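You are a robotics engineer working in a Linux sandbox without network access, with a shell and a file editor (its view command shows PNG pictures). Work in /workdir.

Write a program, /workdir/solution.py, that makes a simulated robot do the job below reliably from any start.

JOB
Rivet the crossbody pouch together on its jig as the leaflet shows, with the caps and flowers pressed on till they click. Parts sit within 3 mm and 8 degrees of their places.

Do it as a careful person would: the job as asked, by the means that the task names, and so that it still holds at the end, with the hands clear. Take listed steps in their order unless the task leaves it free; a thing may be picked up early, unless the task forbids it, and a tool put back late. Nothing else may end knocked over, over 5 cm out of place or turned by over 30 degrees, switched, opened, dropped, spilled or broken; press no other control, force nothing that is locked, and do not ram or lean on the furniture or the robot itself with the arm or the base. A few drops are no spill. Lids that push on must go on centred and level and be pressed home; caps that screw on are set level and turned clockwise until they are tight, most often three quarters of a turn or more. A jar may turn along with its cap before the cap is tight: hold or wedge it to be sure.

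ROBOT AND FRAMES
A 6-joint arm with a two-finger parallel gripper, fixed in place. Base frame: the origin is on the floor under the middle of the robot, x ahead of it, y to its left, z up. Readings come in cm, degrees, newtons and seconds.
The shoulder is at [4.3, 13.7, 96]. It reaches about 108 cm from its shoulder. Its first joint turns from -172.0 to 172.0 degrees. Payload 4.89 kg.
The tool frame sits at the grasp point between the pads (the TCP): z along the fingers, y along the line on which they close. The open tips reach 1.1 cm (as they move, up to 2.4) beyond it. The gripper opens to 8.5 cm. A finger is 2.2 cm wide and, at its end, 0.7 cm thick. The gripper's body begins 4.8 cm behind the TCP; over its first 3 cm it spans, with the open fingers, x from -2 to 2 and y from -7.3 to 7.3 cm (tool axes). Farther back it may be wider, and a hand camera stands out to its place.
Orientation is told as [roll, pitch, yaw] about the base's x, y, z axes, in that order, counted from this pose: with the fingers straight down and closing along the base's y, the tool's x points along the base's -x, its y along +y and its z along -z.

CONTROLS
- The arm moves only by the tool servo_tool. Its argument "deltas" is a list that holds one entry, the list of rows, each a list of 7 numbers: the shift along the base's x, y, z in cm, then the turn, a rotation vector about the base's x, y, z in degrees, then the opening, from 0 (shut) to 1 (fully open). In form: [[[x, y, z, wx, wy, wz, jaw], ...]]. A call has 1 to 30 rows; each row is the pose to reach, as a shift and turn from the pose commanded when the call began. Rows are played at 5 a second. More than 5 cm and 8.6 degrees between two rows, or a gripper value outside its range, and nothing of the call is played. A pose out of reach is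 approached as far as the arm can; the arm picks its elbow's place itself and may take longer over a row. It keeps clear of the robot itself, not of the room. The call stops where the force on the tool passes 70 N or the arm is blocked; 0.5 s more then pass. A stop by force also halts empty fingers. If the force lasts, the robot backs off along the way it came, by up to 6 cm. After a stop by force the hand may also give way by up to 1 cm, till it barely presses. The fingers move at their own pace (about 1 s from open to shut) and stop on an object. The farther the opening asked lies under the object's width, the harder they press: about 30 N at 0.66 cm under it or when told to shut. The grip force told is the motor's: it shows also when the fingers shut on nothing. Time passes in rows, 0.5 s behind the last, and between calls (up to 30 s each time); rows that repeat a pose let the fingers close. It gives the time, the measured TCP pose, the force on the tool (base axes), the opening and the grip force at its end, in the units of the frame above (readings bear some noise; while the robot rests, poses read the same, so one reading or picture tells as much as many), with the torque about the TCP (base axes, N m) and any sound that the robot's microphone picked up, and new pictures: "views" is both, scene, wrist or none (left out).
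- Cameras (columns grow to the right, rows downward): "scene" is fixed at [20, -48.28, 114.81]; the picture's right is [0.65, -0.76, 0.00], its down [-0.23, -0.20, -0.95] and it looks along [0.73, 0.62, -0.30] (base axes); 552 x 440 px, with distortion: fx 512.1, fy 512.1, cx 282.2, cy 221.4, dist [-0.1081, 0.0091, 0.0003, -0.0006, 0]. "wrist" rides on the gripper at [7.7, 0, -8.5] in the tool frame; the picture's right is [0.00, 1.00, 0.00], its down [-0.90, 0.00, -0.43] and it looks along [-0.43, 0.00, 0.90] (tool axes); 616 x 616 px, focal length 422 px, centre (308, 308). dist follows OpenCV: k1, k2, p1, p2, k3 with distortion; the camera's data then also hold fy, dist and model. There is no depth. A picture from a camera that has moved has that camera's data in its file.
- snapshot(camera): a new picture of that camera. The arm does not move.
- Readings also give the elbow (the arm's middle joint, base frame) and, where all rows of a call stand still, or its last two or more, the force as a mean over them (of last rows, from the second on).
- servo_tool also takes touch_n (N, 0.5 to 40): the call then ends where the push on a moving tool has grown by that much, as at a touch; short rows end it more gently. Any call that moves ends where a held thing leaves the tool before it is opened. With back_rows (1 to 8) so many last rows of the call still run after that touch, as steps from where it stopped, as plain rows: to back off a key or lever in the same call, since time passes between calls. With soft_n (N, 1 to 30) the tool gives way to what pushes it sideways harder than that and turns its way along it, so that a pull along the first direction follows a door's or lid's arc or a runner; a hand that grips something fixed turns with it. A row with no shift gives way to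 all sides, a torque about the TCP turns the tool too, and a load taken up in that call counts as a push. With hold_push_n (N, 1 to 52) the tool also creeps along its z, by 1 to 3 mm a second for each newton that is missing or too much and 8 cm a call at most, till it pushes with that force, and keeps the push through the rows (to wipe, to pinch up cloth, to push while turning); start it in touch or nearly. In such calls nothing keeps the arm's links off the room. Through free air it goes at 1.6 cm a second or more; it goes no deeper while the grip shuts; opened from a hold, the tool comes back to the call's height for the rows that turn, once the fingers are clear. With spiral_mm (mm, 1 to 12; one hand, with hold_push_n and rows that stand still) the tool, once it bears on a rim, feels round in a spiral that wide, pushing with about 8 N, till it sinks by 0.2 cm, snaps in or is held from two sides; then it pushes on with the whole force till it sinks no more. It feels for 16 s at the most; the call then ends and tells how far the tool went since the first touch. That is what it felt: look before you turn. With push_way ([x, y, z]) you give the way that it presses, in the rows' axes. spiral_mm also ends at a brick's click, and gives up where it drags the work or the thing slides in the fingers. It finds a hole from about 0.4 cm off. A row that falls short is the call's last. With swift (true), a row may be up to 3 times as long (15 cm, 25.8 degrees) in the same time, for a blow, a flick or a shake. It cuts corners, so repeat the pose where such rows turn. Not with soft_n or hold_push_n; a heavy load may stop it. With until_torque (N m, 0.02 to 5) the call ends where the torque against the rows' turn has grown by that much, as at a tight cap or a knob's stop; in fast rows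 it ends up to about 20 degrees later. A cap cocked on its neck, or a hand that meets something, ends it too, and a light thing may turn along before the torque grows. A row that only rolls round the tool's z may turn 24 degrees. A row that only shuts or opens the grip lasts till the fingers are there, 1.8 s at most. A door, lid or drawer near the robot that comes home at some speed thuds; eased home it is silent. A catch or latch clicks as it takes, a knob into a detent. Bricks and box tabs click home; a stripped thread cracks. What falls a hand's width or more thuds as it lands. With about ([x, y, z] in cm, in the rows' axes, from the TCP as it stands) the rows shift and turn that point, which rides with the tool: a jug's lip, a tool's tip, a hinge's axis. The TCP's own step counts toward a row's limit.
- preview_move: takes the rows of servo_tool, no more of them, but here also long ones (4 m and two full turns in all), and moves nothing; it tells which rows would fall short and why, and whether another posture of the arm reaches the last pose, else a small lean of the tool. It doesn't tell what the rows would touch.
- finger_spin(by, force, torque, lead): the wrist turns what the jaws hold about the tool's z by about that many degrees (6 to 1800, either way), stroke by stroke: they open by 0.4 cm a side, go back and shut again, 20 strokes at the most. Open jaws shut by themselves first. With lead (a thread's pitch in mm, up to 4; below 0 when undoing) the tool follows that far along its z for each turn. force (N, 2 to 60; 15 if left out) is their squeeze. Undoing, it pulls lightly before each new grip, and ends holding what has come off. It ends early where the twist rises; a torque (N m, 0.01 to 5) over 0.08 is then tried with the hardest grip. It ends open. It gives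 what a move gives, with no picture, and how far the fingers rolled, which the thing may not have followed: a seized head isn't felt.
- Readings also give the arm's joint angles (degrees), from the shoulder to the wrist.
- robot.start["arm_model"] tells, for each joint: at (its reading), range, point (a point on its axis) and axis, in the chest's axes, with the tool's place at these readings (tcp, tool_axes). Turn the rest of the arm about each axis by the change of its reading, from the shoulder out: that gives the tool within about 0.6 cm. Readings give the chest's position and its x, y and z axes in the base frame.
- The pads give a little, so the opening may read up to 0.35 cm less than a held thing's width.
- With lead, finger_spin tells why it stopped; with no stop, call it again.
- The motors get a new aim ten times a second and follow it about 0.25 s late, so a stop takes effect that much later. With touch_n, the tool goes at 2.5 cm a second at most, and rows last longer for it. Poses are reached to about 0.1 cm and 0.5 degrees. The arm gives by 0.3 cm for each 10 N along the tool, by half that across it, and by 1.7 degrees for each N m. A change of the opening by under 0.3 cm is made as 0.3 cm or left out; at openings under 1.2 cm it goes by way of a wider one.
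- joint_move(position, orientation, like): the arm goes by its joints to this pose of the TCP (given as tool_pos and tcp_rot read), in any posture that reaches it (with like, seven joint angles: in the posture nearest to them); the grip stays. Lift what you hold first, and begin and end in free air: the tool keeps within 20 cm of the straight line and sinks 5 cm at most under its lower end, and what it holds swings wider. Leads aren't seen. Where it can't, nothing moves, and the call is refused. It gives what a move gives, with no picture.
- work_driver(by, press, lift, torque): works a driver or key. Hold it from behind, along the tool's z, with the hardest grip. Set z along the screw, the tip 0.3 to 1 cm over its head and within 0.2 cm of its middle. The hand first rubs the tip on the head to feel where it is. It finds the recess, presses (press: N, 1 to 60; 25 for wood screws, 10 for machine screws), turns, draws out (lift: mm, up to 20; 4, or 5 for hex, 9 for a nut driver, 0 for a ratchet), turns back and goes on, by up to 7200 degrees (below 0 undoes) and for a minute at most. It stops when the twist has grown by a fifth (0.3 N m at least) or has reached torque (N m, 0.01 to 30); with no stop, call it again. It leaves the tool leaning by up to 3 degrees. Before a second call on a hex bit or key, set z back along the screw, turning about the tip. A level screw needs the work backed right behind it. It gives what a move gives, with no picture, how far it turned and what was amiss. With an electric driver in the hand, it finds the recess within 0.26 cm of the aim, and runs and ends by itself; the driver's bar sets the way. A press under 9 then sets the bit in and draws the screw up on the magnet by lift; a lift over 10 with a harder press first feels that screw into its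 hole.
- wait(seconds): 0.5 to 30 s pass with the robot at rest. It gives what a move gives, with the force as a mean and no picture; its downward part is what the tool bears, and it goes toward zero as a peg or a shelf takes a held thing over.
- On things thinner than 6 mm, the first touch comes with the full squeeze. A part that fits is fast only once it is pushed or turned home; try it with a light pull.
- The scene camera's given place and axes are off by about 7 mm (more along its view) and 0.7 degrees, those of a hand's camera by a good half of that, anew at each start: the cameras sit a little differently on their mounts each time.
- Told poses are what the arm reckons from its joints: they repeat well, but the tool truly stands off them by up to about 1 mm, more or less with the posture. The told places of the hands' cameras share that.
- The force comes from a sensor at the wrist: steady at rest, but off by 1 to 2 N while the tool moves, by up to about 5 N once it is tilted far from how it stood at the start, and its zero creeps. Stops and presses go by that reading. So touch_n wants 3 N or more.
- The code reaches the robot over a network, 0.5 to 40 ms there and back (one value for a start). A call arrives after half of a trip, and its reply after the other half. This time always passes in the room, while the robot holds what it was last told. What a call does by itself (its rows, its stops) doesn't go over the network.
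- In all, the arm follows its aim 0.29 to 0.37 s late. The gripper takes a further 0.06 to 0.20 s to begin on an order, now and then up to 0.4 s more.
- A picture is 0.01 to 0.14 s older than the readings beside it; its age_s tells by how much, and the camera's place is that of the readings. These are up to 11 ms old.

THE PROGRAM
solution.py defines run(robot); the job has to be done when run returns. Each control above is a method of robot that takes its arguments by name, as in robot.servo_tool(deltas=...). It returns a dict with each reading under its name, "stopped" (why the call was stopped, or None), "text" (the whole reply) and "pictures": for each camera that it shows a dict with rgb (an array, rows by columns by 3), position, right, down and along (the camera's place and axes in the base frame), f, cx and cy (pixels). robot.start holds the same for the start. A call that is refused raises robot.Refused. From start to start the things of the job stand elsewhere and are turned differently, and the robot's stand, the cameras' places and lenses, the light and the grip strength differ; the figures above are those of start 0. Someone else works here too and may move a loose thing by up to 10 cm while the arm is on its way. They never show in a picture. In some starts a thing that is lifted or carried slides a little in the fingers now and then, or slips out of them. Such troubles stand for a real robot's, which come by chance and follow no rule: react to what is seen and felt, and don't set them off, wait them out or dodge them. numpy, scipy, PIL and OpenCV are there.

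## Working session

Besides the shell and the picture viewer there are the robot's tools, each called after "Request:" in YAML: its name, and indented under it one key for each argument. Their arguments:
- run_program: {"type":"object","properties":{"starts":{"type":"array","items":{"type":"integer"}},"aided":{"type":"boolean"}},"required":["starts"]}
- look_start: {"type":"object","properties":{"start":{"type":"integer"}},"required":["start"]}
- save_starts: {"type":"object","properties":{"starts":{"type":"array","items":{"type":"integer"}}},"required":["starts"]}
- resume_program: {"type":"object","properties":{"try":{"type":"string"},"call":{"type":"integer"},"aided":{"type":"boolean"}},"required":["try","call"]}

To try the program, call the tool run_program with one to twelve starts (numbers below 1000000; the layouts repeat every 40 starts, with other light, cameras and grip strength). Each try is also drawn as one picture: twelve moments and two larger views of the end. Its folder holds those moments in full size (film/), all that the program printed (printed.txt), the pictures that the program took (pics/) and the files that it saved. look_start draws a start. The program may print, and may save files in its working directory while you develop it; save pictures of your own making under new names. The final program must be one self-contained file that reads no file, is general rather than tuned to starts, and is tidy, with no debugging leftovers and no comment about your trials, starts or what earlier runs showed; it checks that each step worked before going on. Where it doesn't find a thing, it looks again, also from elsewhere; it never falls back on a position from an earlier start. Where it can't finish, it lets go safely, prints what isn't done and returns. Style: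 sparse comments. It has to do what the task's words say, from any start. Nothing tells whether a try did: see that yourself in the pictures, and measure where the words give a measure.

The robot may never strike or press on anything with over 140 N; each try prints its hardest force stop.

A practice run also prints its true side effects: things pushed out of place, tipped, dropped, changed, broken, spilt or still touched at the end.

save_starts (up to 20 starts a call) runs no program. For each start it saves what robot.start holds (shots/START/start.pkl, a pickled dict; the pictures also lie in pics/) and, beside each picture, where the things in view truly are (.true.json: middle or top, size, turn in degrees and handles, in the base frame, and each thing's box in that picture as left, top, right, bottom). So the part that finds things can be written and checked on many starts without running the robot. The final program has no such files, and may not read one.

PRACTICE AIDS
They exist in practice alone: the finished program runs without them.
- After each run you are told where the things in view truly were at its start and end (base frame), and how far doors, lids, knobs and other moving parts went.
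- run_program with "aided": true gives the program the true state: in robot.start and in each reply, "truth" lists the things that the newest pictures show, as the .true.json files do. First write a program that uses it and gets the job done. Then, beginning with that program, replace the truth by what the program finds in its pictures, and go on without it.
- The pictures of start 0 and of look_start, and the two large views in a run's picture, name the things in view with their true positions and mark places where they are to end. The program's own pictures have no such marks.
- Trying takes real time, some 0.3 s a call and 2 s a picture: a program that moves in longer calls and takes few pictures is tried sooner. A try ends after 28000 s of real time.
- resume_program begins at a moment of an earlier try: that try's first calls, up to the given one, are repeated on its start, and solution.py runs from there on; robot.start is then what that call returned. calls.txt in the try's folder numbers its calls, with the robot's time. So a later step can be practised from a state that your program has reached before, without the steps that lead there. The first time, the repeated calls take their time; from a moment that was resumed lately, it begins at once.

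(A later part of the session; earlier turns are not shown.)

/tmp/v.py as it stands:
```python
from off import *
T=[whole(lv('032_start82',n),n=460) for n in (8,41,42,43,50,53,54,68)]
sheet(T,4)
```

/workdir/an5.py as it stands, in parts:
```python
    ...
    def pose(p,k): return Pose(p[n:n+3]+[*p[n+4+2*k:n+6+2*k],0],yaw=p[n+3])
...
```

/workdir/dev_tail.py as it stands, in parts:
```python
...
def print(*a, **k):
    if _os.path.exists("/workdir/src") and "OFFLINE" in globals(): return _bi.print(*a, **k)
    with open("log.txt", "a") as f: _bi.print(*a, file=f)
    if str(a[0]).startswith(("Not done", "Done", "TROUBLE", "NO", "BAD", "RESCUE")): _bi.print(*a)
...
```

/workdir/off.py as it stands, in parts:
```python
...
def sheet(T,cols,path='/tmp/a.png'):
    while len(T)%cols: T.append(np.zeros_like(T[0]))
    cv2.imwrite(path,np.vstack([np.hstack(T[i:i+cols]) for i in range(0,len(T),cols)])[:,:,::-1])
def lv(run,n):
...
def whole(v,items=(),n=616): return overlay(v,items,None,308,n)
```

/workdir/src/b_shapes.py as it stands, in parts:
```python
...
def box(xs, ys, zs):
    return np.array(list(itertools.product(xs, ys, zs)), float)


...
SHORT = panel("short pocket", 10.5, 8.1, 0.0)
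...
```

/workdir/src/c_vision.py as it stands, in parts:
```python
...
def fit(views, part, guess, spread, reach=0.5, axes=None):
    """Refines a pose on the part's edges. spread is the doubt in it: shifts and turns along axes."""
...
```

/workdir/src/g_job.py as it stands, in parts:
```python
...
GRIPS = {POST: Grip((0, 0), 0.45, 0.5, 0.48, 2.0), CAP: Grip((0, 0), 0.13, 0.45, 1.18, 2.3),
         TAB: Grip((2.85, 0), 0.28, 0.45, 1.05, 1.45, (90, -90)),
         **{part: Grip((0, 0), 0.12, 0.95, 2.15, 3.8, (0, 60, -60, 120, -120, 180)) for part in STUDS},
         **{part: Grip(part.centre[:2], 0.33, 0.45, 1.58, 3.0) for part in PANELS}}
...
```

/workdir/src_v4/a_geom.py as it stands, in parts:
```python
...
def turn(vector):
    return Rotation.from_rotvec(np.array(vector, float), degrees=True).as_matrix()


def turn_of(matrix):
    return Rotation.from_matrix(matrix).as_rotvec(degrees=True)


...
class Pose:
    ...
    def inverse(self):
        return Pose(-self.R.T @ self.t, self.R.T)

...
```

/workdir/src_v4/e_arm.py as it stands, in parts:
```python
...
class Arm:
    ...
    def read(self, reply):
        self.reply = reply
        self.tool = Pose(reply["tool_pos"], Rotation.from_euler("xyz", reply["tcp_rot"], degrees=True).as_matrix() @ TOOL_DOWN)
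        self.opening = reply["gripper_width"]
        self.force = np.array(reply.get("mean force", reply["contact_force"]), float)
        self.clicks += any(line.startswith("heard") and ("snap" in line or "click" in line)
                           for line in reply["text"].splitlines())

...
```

View /tmp/a.png

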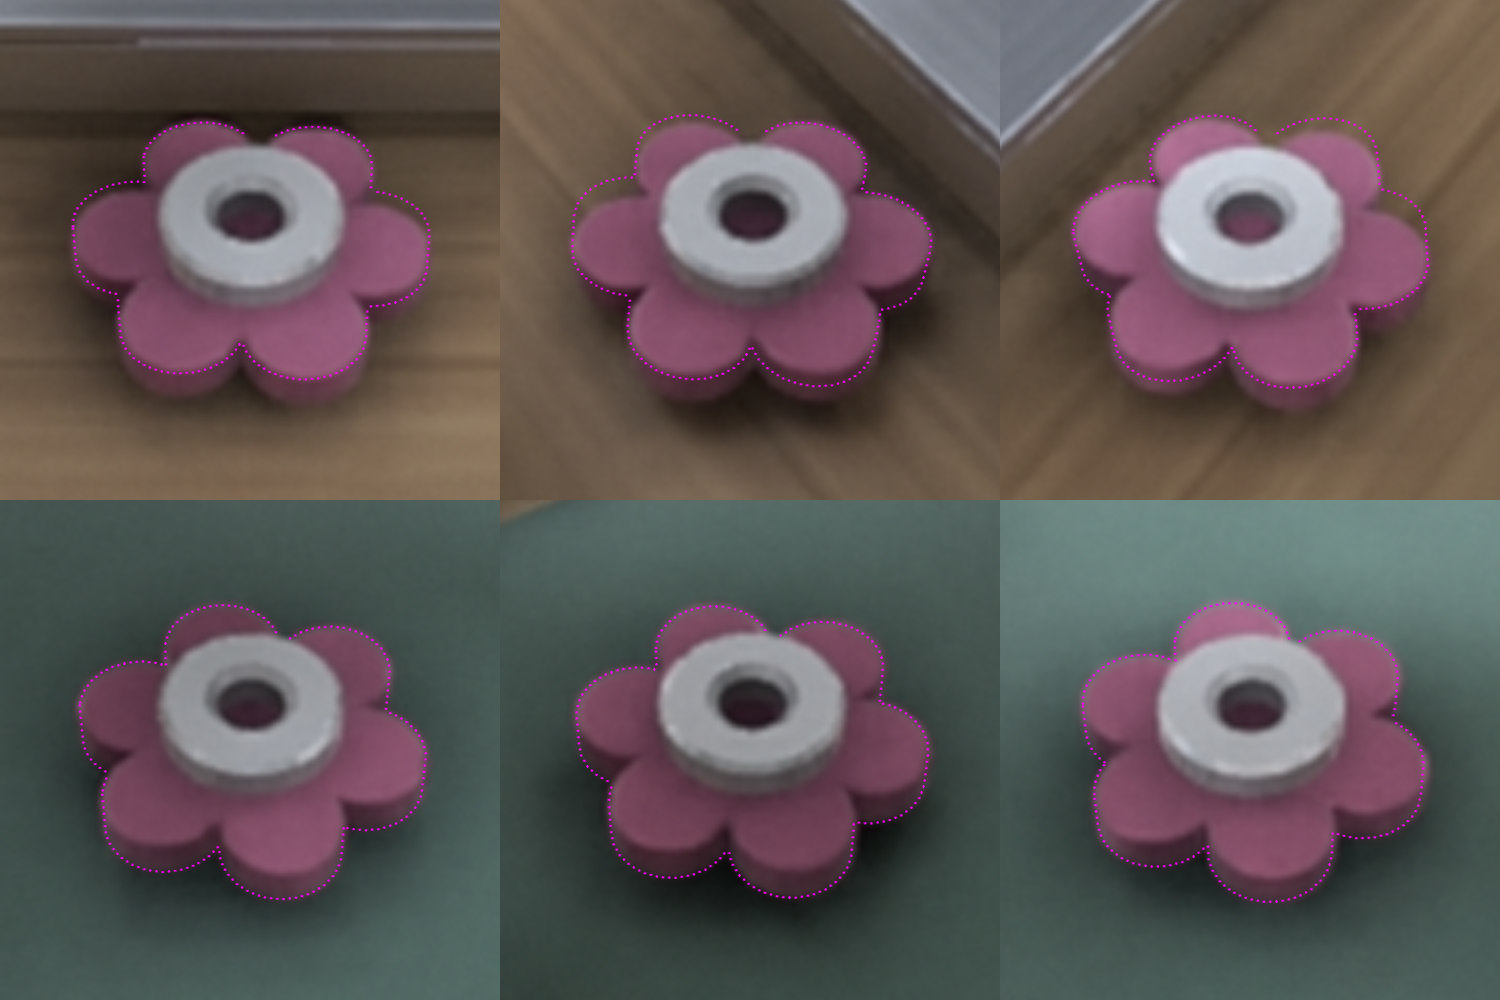

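```bash
cd /workdir && cp /tmp/v.py ./v.py && python v.py
```

```text
(no output)
```

View /tmp/a.png

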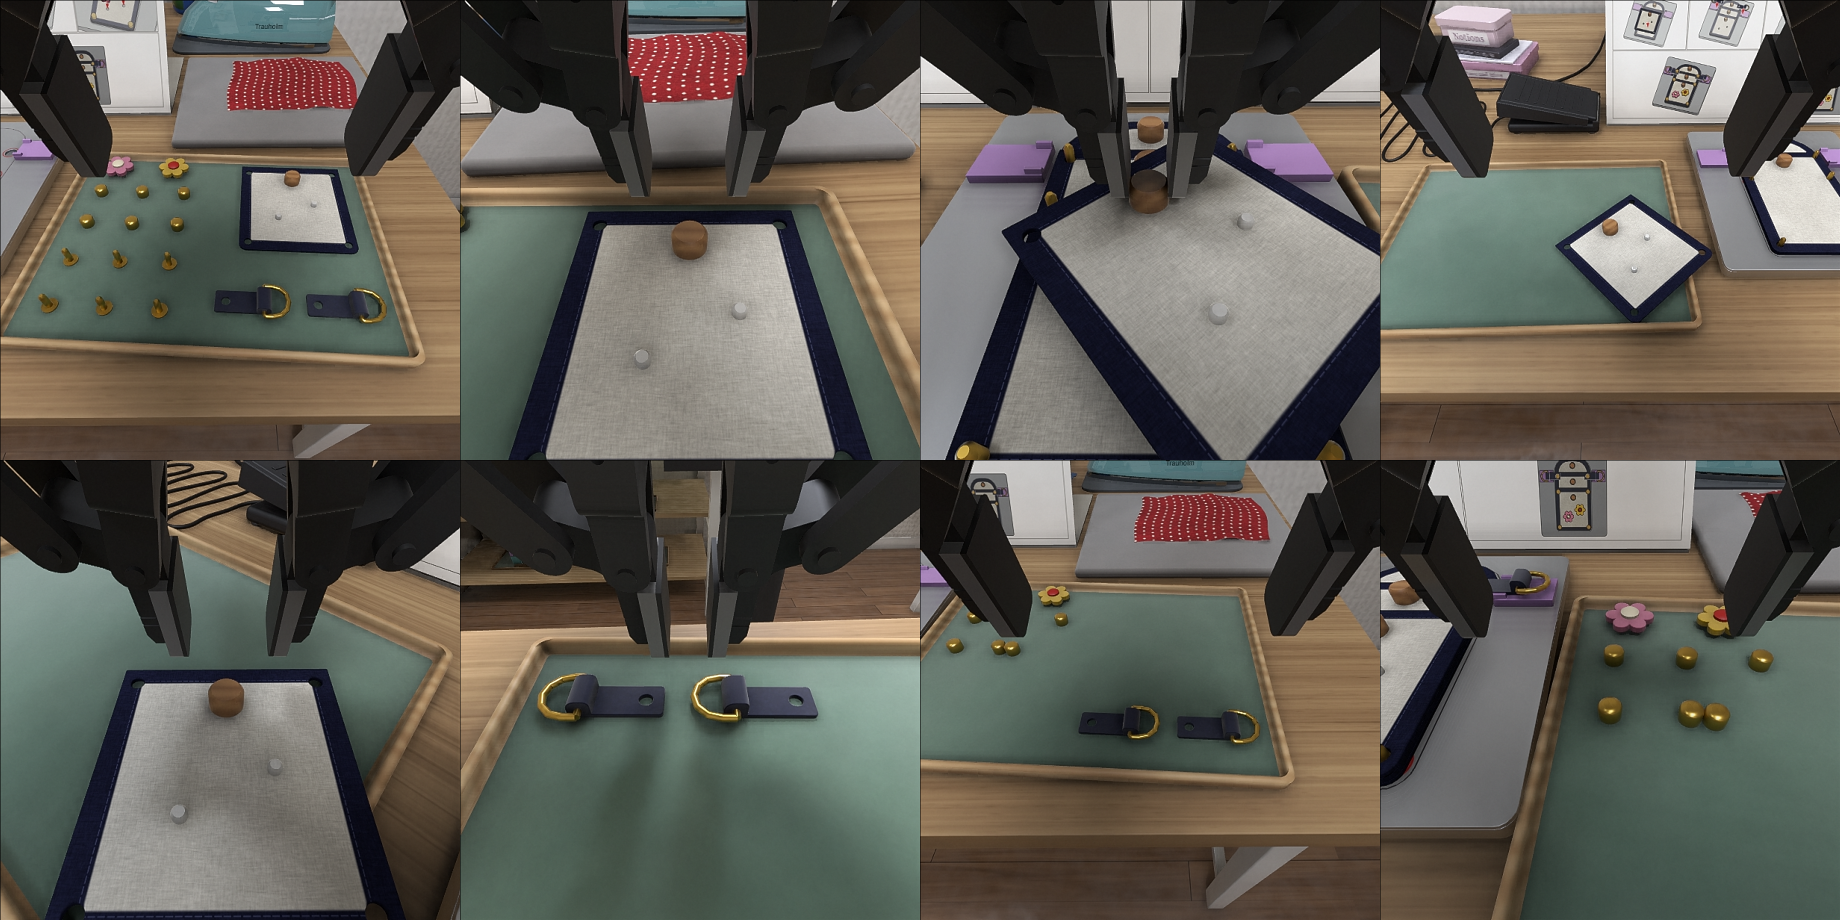

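```bash
cd /workdir && cat > v.py <<'E'
from off import *
v=lv('032_start82',42); j=v.job
grip=GRIPS[SHORT]
best=None
tool=v.tool
print('tool',j.jig.inverse()(tool.t), j.jig.t)
kn=j.jig([8.1,0,2.1])
for yaw in (30,36,42,48):
  for tilt in (0,8,16,24):
    for tilt2 in (0,):
      g=Pose(j.jig([0,0,2.1]),yaw=0)*Pose(grip.point,turn([0,-tilt,0])@turn([0,0,yaw]))*Pose(-grip.point)
      f=fit(v,SHORT,g,(0.3,0.2,0.3,10,10,10),0.8); f=fit(v,SHORT,f.pose,(0.3,0.2,0.3,10,10,10),0.4)
      if best is None or f.snug>best.snug: best=f
print(best.shares,best.snug,best.pose.slant,best.pose.yaw,turn_of(best.pose.R))
print(j.jig.inverse()(best.pose(box((-0.9,10.5),(-5.2,5.2),(0,)))))
sheet([whole(v,[(SHORT.edges,best.pose)],900)],1)
E
python v.py; grep -n "servo\|call" runs/032_start82/printed.txt | head -5; ls runs/032_start82/film; cat dev_tail.py
```

```text
tool [7.963 0.02  5.134] [75.347 11.474 76.396]
[1.    0.545 0.395 0.194 0.    0.    0.   ] 0.5996419643707529 2.7034313458748054 39.88587031316434 [-1.755 -2.128 39.85 ]
[[ 4.758 -9.723  1.768]
 [-1.901 -1.746  1.346]
 [13.5   -2.411  2.042]
 [ 6.841  5.566  1.619]]
00_0s.png
01_28s.png
02_46s.png
03_68s.png
04_92s.png
05_114s.png
06_146s.png
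07_174s.png
08_217s.png
09_275s.png
10_325s.png
11_398s.png


import pickle as _pk, os as _os
np.set_printoptions(precision=2, suppress=True, linewidth=200)
_n = [0]
import builtins as _bi
def print(*a, **k):
    if _os.path.exists("/workdir/src") and "OFFLINE" in globals(): return _bi.print(*a, **k)
    with open("log.txt", "a") as f: _bi.print(*a, file=f)
    if str(a[0]).startswith(("Not done", "Done", "TROUBLE", "NO", "BAD", "RESCUE")): _bi.print(*a)
_calls = [0]
def log_view(job, view):
    _n[0] += 1
    pic = {k: v for k, v in view.picture.items() if k != "rgb"}
    ok, png = cv2.imencode(".png", np.asarray(view.picture["rgb"]))
    _pk.dump(dict(pic=pic, png=png, tool=(view.tool.t, view.tool.R), mount=(job.mount.t, job.mount.R), opening=view.opening,
                  balance=job.balance, jig=job.jig and (job.jig.t, job.jig.R), seated=[(p.name, q.t, q.R) for p, q in job.seated],
                  state=_flat({k: v for k, v in vars(job).items() if k != "arm"})), open(f"v{_n[0]:03d}.pkl", "wb"))
def log_call(arm, pose):
    r = arm.reply
    extra = [l for l in r["text"].split("\n") if not l.startswith(("time", "tool_pos", "tcp_rot", "contact_f", "mean f", "moment", "gripper_w", "grasp_f", "joint a", "elbow", "joints allow", "chest", "pictures"))]
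    if extra:
        print("   !", r["time"], [e[:110] for e in extra], arm.force)
def log_fit(tag, f, ref):
    print(f"{tag} v{_n[0]} {f.part.name}", f.pose.t, "d", f.pose(f.part.centre) - ref(f.part.centre), turn_of(f.pose.R @ ref.R.T), f.shares[:3], f.counts[:3])


import base64 as _b64, io as _io
_KEEP = {p.name: p for p in (POST, CAP, TAB, YELLOW, PINK, BACK, TALL, SHORT, RING, POST_TIP, POCKET_FACE)}
def _flat(o):
    if isinstance(o, Part): return ("@part", o.name)
    if isinstance(o, (Pose, Fit)) or type(o).__name__ in ("Arm", "Step", "Grip"): return ("@obj", type(o).__name__, {k: _flat(v) for k, v in vars(o).items() if k not in ("robot", "reply")})
    if isinstance(o, View): return None
    if isinstance(o, dict): return ("@dict", [(_flat(k), _flat(v)) for k, v in o.items()])
    if isinstance(o, (list, tuple)): return ("@" + type(o).__name__, [_flat(v) for v in o])
    return o
def _rich(o):
    if not isinstance(o, tuple): return o
    if o[0] == "@part": return _KEEP[o[1]]
    if o[0] == "@obj":
        c = globals()[o[1]]; x = c.__new__(c); x.__dict__.update({k: _rich(v) for k, v in o[2].items()}); return x
    if o[0] == "@dict": return {_rich(k): _rich(v) for k, v in o[1]}
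    return (list if o[0] == "@list" else tuple)(_rich(v) for v in o[1])
class _Counting:
    def __init__(self, robot): self._r = robot
    def __getattr__(self, k):
        f = getattr(self._r, k)
        if k in ("start", "Refused"): return f
        def g(**kw):
            _calls[0] += 1
            return f(**kw)
        return g
def log_state(job):
    _pk.dump(dict(state=_flat(vars(job)), calls=_calls[0], n=_n[0]), open(f"state{_calls[0]:03d}.pkl", "wb"))
    print(f"== step {len(job.seated)} call {_calls[0]} t {job.arm.reply['time']}")
def resume_job(robot):
    d = _pk.loads(_b64.b64decode(RESUME)); job = Job.__new__(Job); job.__dict__.update(_rich(d["state"]))
    Job.locate_jig = lambda self: None; job.arm.robot = robot; job.arm.read(robot.start); _calls[0] = d["calls"]; _n[0] = d["n"]
    return job
_run = run
def run(robot):
    _run(_Counting(robot))
_rj = resume_job
def resume_job(robot):
    job = _rj(robot); done = [s.done for s in job.steps]; job.steps = list(leaflet(job.jig))
    for s, d in zip(job.steps, done): s.done = d
    return job
```

View /tmp/a.png

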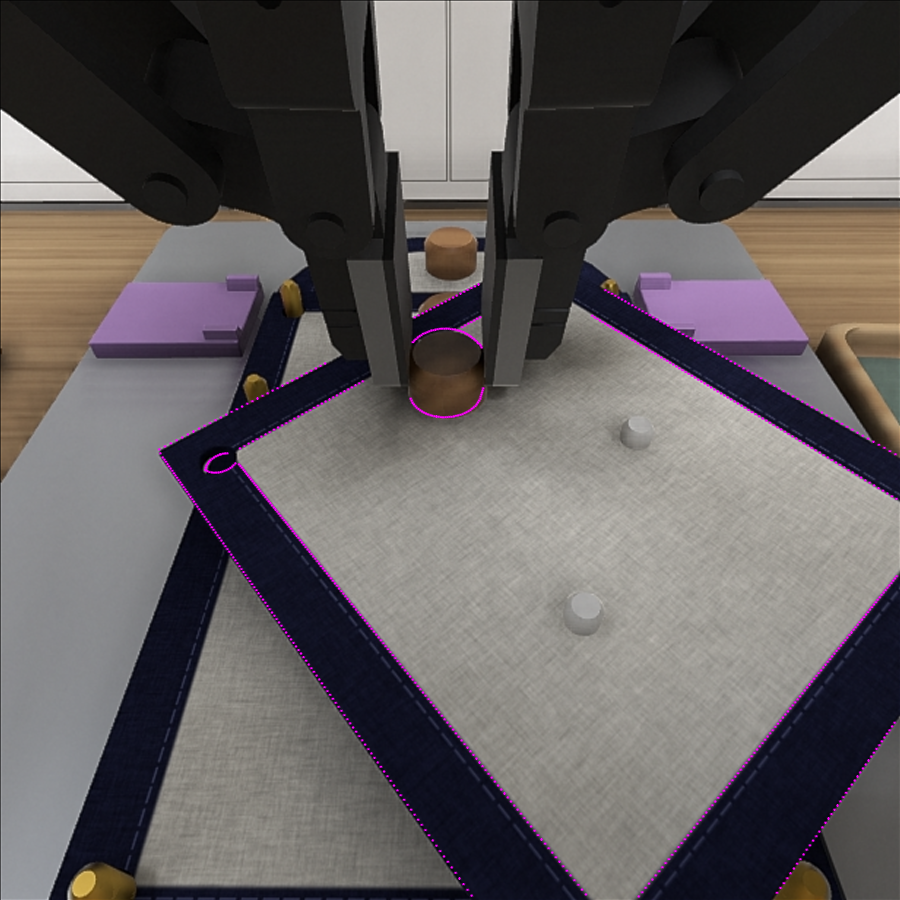

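```bash
cd /workdir && cat > v.py <<'E'
import glob,re,numpy as np
for f in sorted(glob.glob('runs/0[2-3]*_start*/log.txt')):
    L=open(f).read().split('\n')
    for i,l in enumerate(L):
        m=re.match(r'hand v(\d+) (.*?) \[(.*?)\] d \[(.*?)\] \[(.*?)\] \[(.*?)\]',l)
        if m:
            d=np.array(m[4].split(),float); r=np.array(m[5].split(),float)
            tw=float(L[i+1].split()[1]) if 'twist' in L[i+1] else 0
            if np.abs(d).max()>0.17 or np.abs(r[:2]).max()>1.5 or abs(r[2])>2.5 and 'flower' not in m[2]:
                print(f.split('/')[1],m[1],m[2],d,r,m[6], '|', L[i+2][:60] if 'TROU' in L[i+2] else '')
E
python v.py; grep -h "TROUBLE" runs/02[2-6]*/log.txt runs/032*/log.txt | awk '{$NF="";print}' | sed 's/ v[0-9].*//' | sed 's/[0-9]//' | sort | uniq -c | sort -rn
```

```text
020_start0 40 back panel [-0.01 -0.02  0.02] [ 1.52 -1.67 -0.44] 1.   0.82 0.52 | 
020_start6 51 short pocket [ 0.03 -0.02  0.02] [ 0.15 -2.11 -1.03] 1.   0.98 0.64 | 
022_start5 48 short pocket [ 0.01 -0.    0.03] [ 0.27 -3.27  3.42] 1.   0.81 0.68 | 
023_start3 36 short pocket [-0.01 -0.    0.01] [-0.   -3.21  0.28] 1.   0.9  0.58 | 
024_start50 66 yellow flower [ 0.16 -0.05  0.02] [-0.   -2.24  0.11] 0.45 | 
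024_start54 42 tall pocket [-0.1   0.01 -0.07] [ 1.55 -1.07 -2.23] 0.09 0.06 0.92 | 
024_start54 48 tall pocket [-0.01 -0.01  0.01] [ 0.05 -3.34 -0.39] 1.   1.   0.82 | 
026_start60 30 back panel [-0.19 -0.01  0.04] [-0.53  0.14  0.11] 0.86 0.66 0.42 | 
028_start50 75 pink flower [ 0.05 -0.04 -0.02] [-0.13  2.67 -0.09] 0.96 | 
028_start50 86 pink flower [-0.01 -0.04 -0.02] [-0.04  2.24  0.19] 0.98 | 
028_start50 125 pink flower [ 0.06 -0.04 -0.02] [-0.03  2.7  -0.14] 1. | 
028_start50 133 pink flower [ 0.03 -0.04 -0.01] [-0.03  1.88  0.27] 0.98 | 
029_start50 68 pink flower [ 0.12 -0.04 -0.01] [-0.    1.94  0.  ] 0.98 | 
029_start50 77 pink flower [ 0.29 -0.05  0.  ] [-0.04  1.07  1.39] 1. | TROUBLE the pink flower has slid in the fingers
029_start50 89 pink flower [ 0.02 -0.04 -0.01] [0.3  2.22 0.04] 0.92 | 
029_start50 92 pink flower [ 0.1  -0.04 -0.01] [-0.07  2.61 -0.03] 1. | 
029_start50 95 pink flower [ 0.1  -0.04 -0.01] [-0.06  2.97  0.23] 0.96 | 
029_start50 158 pink flower [ 0.21 -0.04  0.01] [-0.15 -0.03  1.61] 0.97 | 
032_start82 42 short pocket [ 0.    0.01 -0.21] [-1.94 -2.8  36.41] 0.17 0.13 0.52 | TROUBLE short pocket the short pocket is not held as it shou
032_start87 33 tall pocket [ 0.02 -0.03  0.  ] [ 0.04 -2.76 -0.09] 1.   1.   0.78 | 
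032_start90 46 rivet cap [-0.18 -0.03 -0.02] [-0.01  0.12 -0.  ] 0.75 | 
032_start91 48 strap tab [0.02 0.07 0.02] [ 1.46  0.3  -2.65] 0.58 0.85 0.53 | 
     12 TROUBLE post  the part left the fingers
      6 TROUBLE post  the rivet post is not where it was
      5 TROUBLE yellow flower the fingers missed the yellow flower
      4 TROUBLE cap  the rivet cap is not where it was
      3 TROUBLE yellow flower the part left the fingers
      2 TROUBLE pink flower the part left the fingers
      2 TROUBLE left tab the strap tab is not where it was
      1 TROUBLE yellow flower the yellow flower has slid in the fingers
      1 TROUBLE the pink flower is not held as it should 
      1 TROUBLE tall pocket the tall pocket has slid in the fingers
      1 TROUBLE tall pocket the part left the fingers
      1 TROUBLE short pocket the short pocket is not held as it should be
      1 TROUBLE post  the fingers missed the rivet post
      1 TROUBLE pink flower the fingers missed the pink flower
      1 TROUBLE cap  the part left the fingers
      1 TROUBLE cap  the cap 1 will not go in
```

```bash
cd /workdir; ls runs | cut -c1-3 | uniq -c
```

```text
      1 002
      1 004
      1 005
      1 006
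      1 007
      1 008
      1 009
      1 010
      1 011
      1 012
      1 013
      1 014
      1 015
      1 016
      1 017
      2 018
      3 019
     12 020
      1 021
      3 022
      4 023
     12 024
      1 025
      8 026
      1 027
      1 028
      1 029
      1 030
      1 031
     12 032
```

```bash
cd /workdir && grep -n -A22 "== step 7" runs/024_start54/log.txt | cut -c1-200 | head -70; grep -h -B1 "part left the fingers" runs/02[0-6]*/log.txt runs/032*/log.txt | grep -v "^--" | cut -c1-150 | paste - - | sed 's/the held thing.*TROUBLE//' | cut -c1-150
```

```text
88:== step 7 call 89 t 200.2
89-plan tall pocket 0.9 18.0 0 0 0.36
90-close v41 tall pocket [69.47 36.21 75.63] d [-0.04 -0.11 -0.04] [-0.17 -0.05  0.01] [1.   1.   0.89] [259 271  98]
91-plan tall pocket 0.9 18.0 0 0 0.32
92-grip tall pocket 1.59 40.8 [0.01 0.06 0.02] [-0.81 -0.61  0.56] 71.4
93-hand v42 tall pocket [75.25 16.9  78.31] d [-0.1   0.01 -0.07] [ 1.55 -1.07 -2.23] [0.09 0.06 0.92] [232 235  65]
94-TROUBLE tall pocket the tall pocket has slid in the fingers v42 [11.92 -0.03  5.07] 1.59
95-   ! 216.7 ['stopped in row 5: the force on the tool changed by as much as was asked; the commanded pose now lies on the ro'] [-0.6 -0.4  1.8]
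96-note v43 [('tpo', -0.3, 21.1)] odd [('back panel', 5.2, 0.2), ('back panel', 5.1, 0.3), ('back panel', 5.2, 0.2)]
97-EXAMINED v46 back panel [-0.32 21.11 -0.23] [('tall pocket', array([-6.61, 23.64, -0.13]), 3, -22, 1.92)]
98:== step 7 call 102 t 231.0
99-plan tall pocket 0.9 18.0 0 -22 0.46
100-close v47 tall pocket [68.66 39.99 76.4 ] d [ 0.02 -0.08 -0.01] [ 0.13  0.07 -0.01] [1.  1.  0.8] [261 273  97]
101-plan tall pocket 0.9 18.0 0 -22 0.45
102-grip tall pocket 1.59 40.7 [ 0.04 -0.01  0.01] [-0.59 -0.32  0.86] 69.6
103-hand v48 tall pocket [75.38 16.55 77.95] d [-0.01 -0.01  0.01] [ 0.05 -3.34 -0.39] [1.   1.   0.82] [233 240  65]
104-  probe [0. 0. 0.] [-0.03  0.01  1.32] [-0.03 -0.01  0.66] [ 0.3 -0.   0. ] [ 0.4 -0.1  0.4]
105-  laid [-0.03  0.01  0.01] [ 0.2  -0.   -0.02] [-0.9 -0.6  0.3]
106-after v49 tall pocket [75.39 16.45 76.81] d [0.02 0.   0.  ] [0.16 0.25 0.07] [1.   0.94 1.  ] [263 262 100]
107-== step 8 call 113 t 254.3
108-plan short pocket 0.9 18.0 0 -1 0.27
109-close v50 short pocket [ 76.79 -19.13  75.59] d [-0.04 -0.03  0.  ] [ 0.09 -0.06  0.  ] [1.   0.96 0.85] [459 343  98]
110-plan short pocket 0.9 18.0 0 -1 0.27
111-grip short pocket 1.59 40.4 [0.03 0.06 0.05] [-0.75  0.41 -0.11] 78.9
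112-hand v51 short pocket [75.4  16.47 78.56] d [ 0.01 -0.01  0.01] [ 0.05 -0.02 -0.04] [1.   0.57 0.68] [412 456  65]
113-  probe [0. 0. 0.] [ 0.03 -0.03  1.1 ] [ 0.03 -0.04  0.37] [-0.03 -0.09 -0.21] [-0.2  0.3  0.5]
114-  laid [ 0.03 -0.05  0.  ] [-0.03 -0.09 -0.21] [-0.1 -0.2  0.9]
115-after v52 short pocket [75.4  16.44 76.97] d [ 0.03 -0.05 -0.03] [ 0.11  0.11 -0.21] [1.   0.9  0.95] [459 325 100]
116-== step 9 call 123 t 275.2
117-plan strap tab 0.9 18.0 0 -91 0.28
118-close v53 strap tab [ 71.   -12.93  75.64] d [-0.02  0.04  0.  ] [ 0.   -0.   -0.78] [0.86 0.97 0.87] [170 117  30]
119-plan strap tab 0.9 18.0 0 -92 0.28
120-grip strap tab 1.07 40.7 [-0.02  0.    0.03] [1.12 2.54 0.25] 76.7
   ! 116.5 ['stopped in row 16:  post 5 the part left the fingers v21 [-0.21  4.44  3.76] 0.0
   ! 55.4 ['stopped in row 15:  post 2 the part left the fingers v12 [13.29 -4.36  3.87] 0.0
   ! 88.3 ['stopped in row 14:  post 4 the part left the fingers v18 [ 9.32 -4.39  3.77] 0.0
   ! 170.7 ['stopped in row 6:  tall pocket the part left the fingers v32 [ 9.52 10.73  5.26] 0.0
grip yellow flower 1.91 29.7 [-0.01 -0.02  0.2 ] [-0.24  0.12  1.54] 53.6	TROUBLE yellow flower the part left the fingers v57 [ 10.32 -22.8    3.52] 1
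   ! 446.6 ['stopped in row 2:  yellow flower the part left the fingers v66 [ 4.34 -1.86  4.4 ] 0.0
   ! 70.4 ['stopped in row 6:  post 3 the part left the fingers v15 [-0.13 -7.78  5.3 ] 0.0
   ! 34.6 ['stopped in row 8:  post 1 the part left the fingers v9 [ 4.14 -4.17  5.31] 0.0
   ! 106.4 ['stopped in row 4:  post 5 the part left the fingers v21 [ -1.33 -24.63   3.79] 0.0
   ! 763.9 ['stopped in row 4:  pink flower the part left the fingers v117 [2.7  1.62 5.41] 0.0
   ! 458.9 ['stops so far: 1, the hardest at 70 N', 'stopped in row 2: the force on the tool passed its limit at 70 N (the readings are from after the
   ! 359.5 ['stopped in row 12:  cap 5 the part left the fingers v53 [ 1.16 -0.87  5.06] 0.0
   ! 88.4 ['stopped in row 4:  post 4 the part left the fingers v18 [ -4.87 -20.48   3.73] 0.0
   ! 52.2 ['stopped in row 8:  post 2 the part left the fingers v12 [ 2.35 -7.93  5.31] 0.0
   ! 109.3 ['stopped in row 3:  post 2 the part left the fingers v22 [ -0.38 -11.56   2.47] 0.0
   ! 91.6 ['stopped in row 7:  post 4 the part left the fingers v18 [-0.74 -8.96  5.4 ] 0.0
   ! 111.7 ['stopped in row 5:  post 5 the part left the fingers v21 [ -1.81 -15.9    5.34] 0.0
   ! 50.4 ['stopped in row 4:  post 2 the part left the fingers v12 [ -1.25 -19.25   3.81] 0.0
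   ! 473.8 ['stopped in row 9:  pink flower the part left the fingers v66 [ 5.49 -3.45  5.02] 1.48
```

```bash
cd /workdir && cat > v.py <<'E'
from off import *
v=lv('024_start54',42); j=v.job
print(v.job.jig.inverse()(v.tool.t))
T=[whole(lv('024_start54',n),n=560) for n in (41,42,43)]
import glob
f=[g for g in glob.glob('runs/020*/log.txt') if 'tall pocket the part left' in open(g).read()][0]; print(f)
r=f.split('/')[1]
T+=[whole(lv(r,n),n=560) for n in (32,33,34)]
sheet(T,3)
E
python v.py
```

```text
[11.924 -0.026  5.07 ]Traceback (most recent call last):
  File "/workdir/v.py", line 6, in <module>
    f=[g for g in glob.glob('runs/020*/log.txt') if 'tall pocket the part left' in open(g).read()][0]; print(f)
      ~~~~~~~~~~~~~~~~~~~~~~~~~~~~~~~~~~~~~~~~~~~~~~~~~~~~~~~~~~~~~~~~~~~~~~~~~~~~~~~~~~~~~~~~~~~~^^^
IndexError: list index out of range
```

View /tmp/a.png

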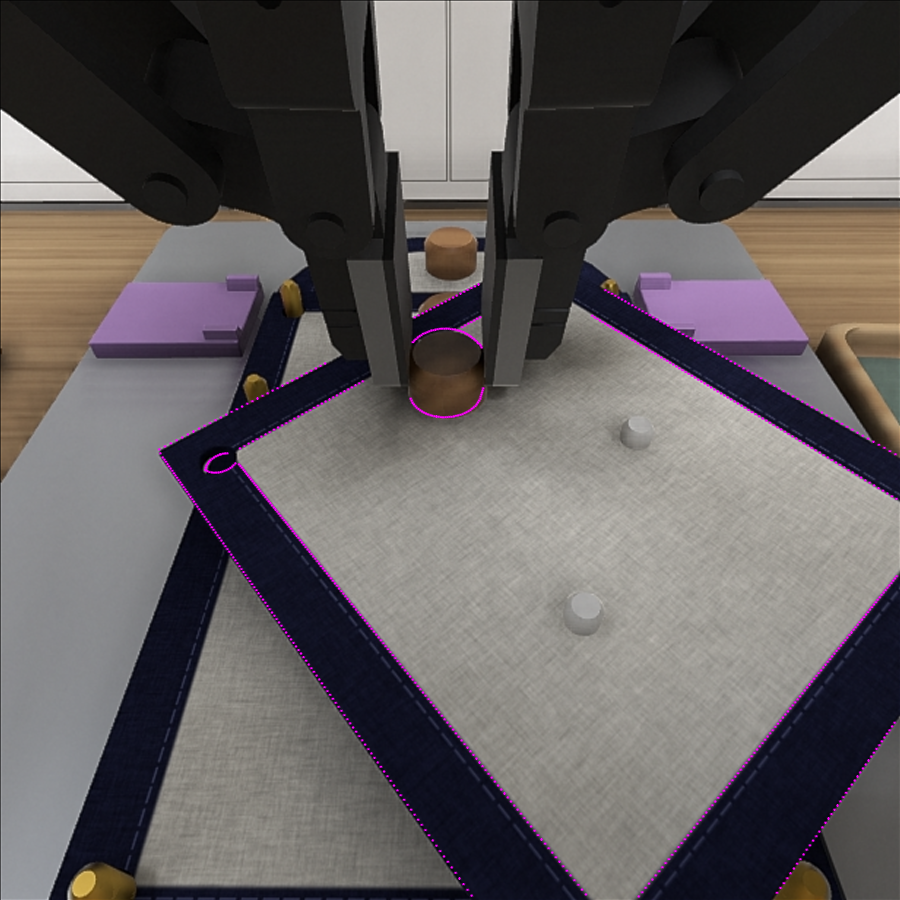

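```bash
cd /workdir && grep -l "tall pocket the part left" runs/*/log.txt; cat > v.py <<'E'
from off import *
T=[whole(lv('024_start54',n),n=560) for n in (41,42,43)]
import glob
f=[g for g in glob.glob('runs/02*/log.txt') if 'tall pocket the part left' in open(g).read()][0]; print(f)
r=f.split('/')[1]
T+=[whole(lv(r,n),n=560) for n in (32,33,34)]
sheet(T,3)
E
python v.py
```

```text
runs/024_start44/log.txt
runs/024_start44/log.txt
```

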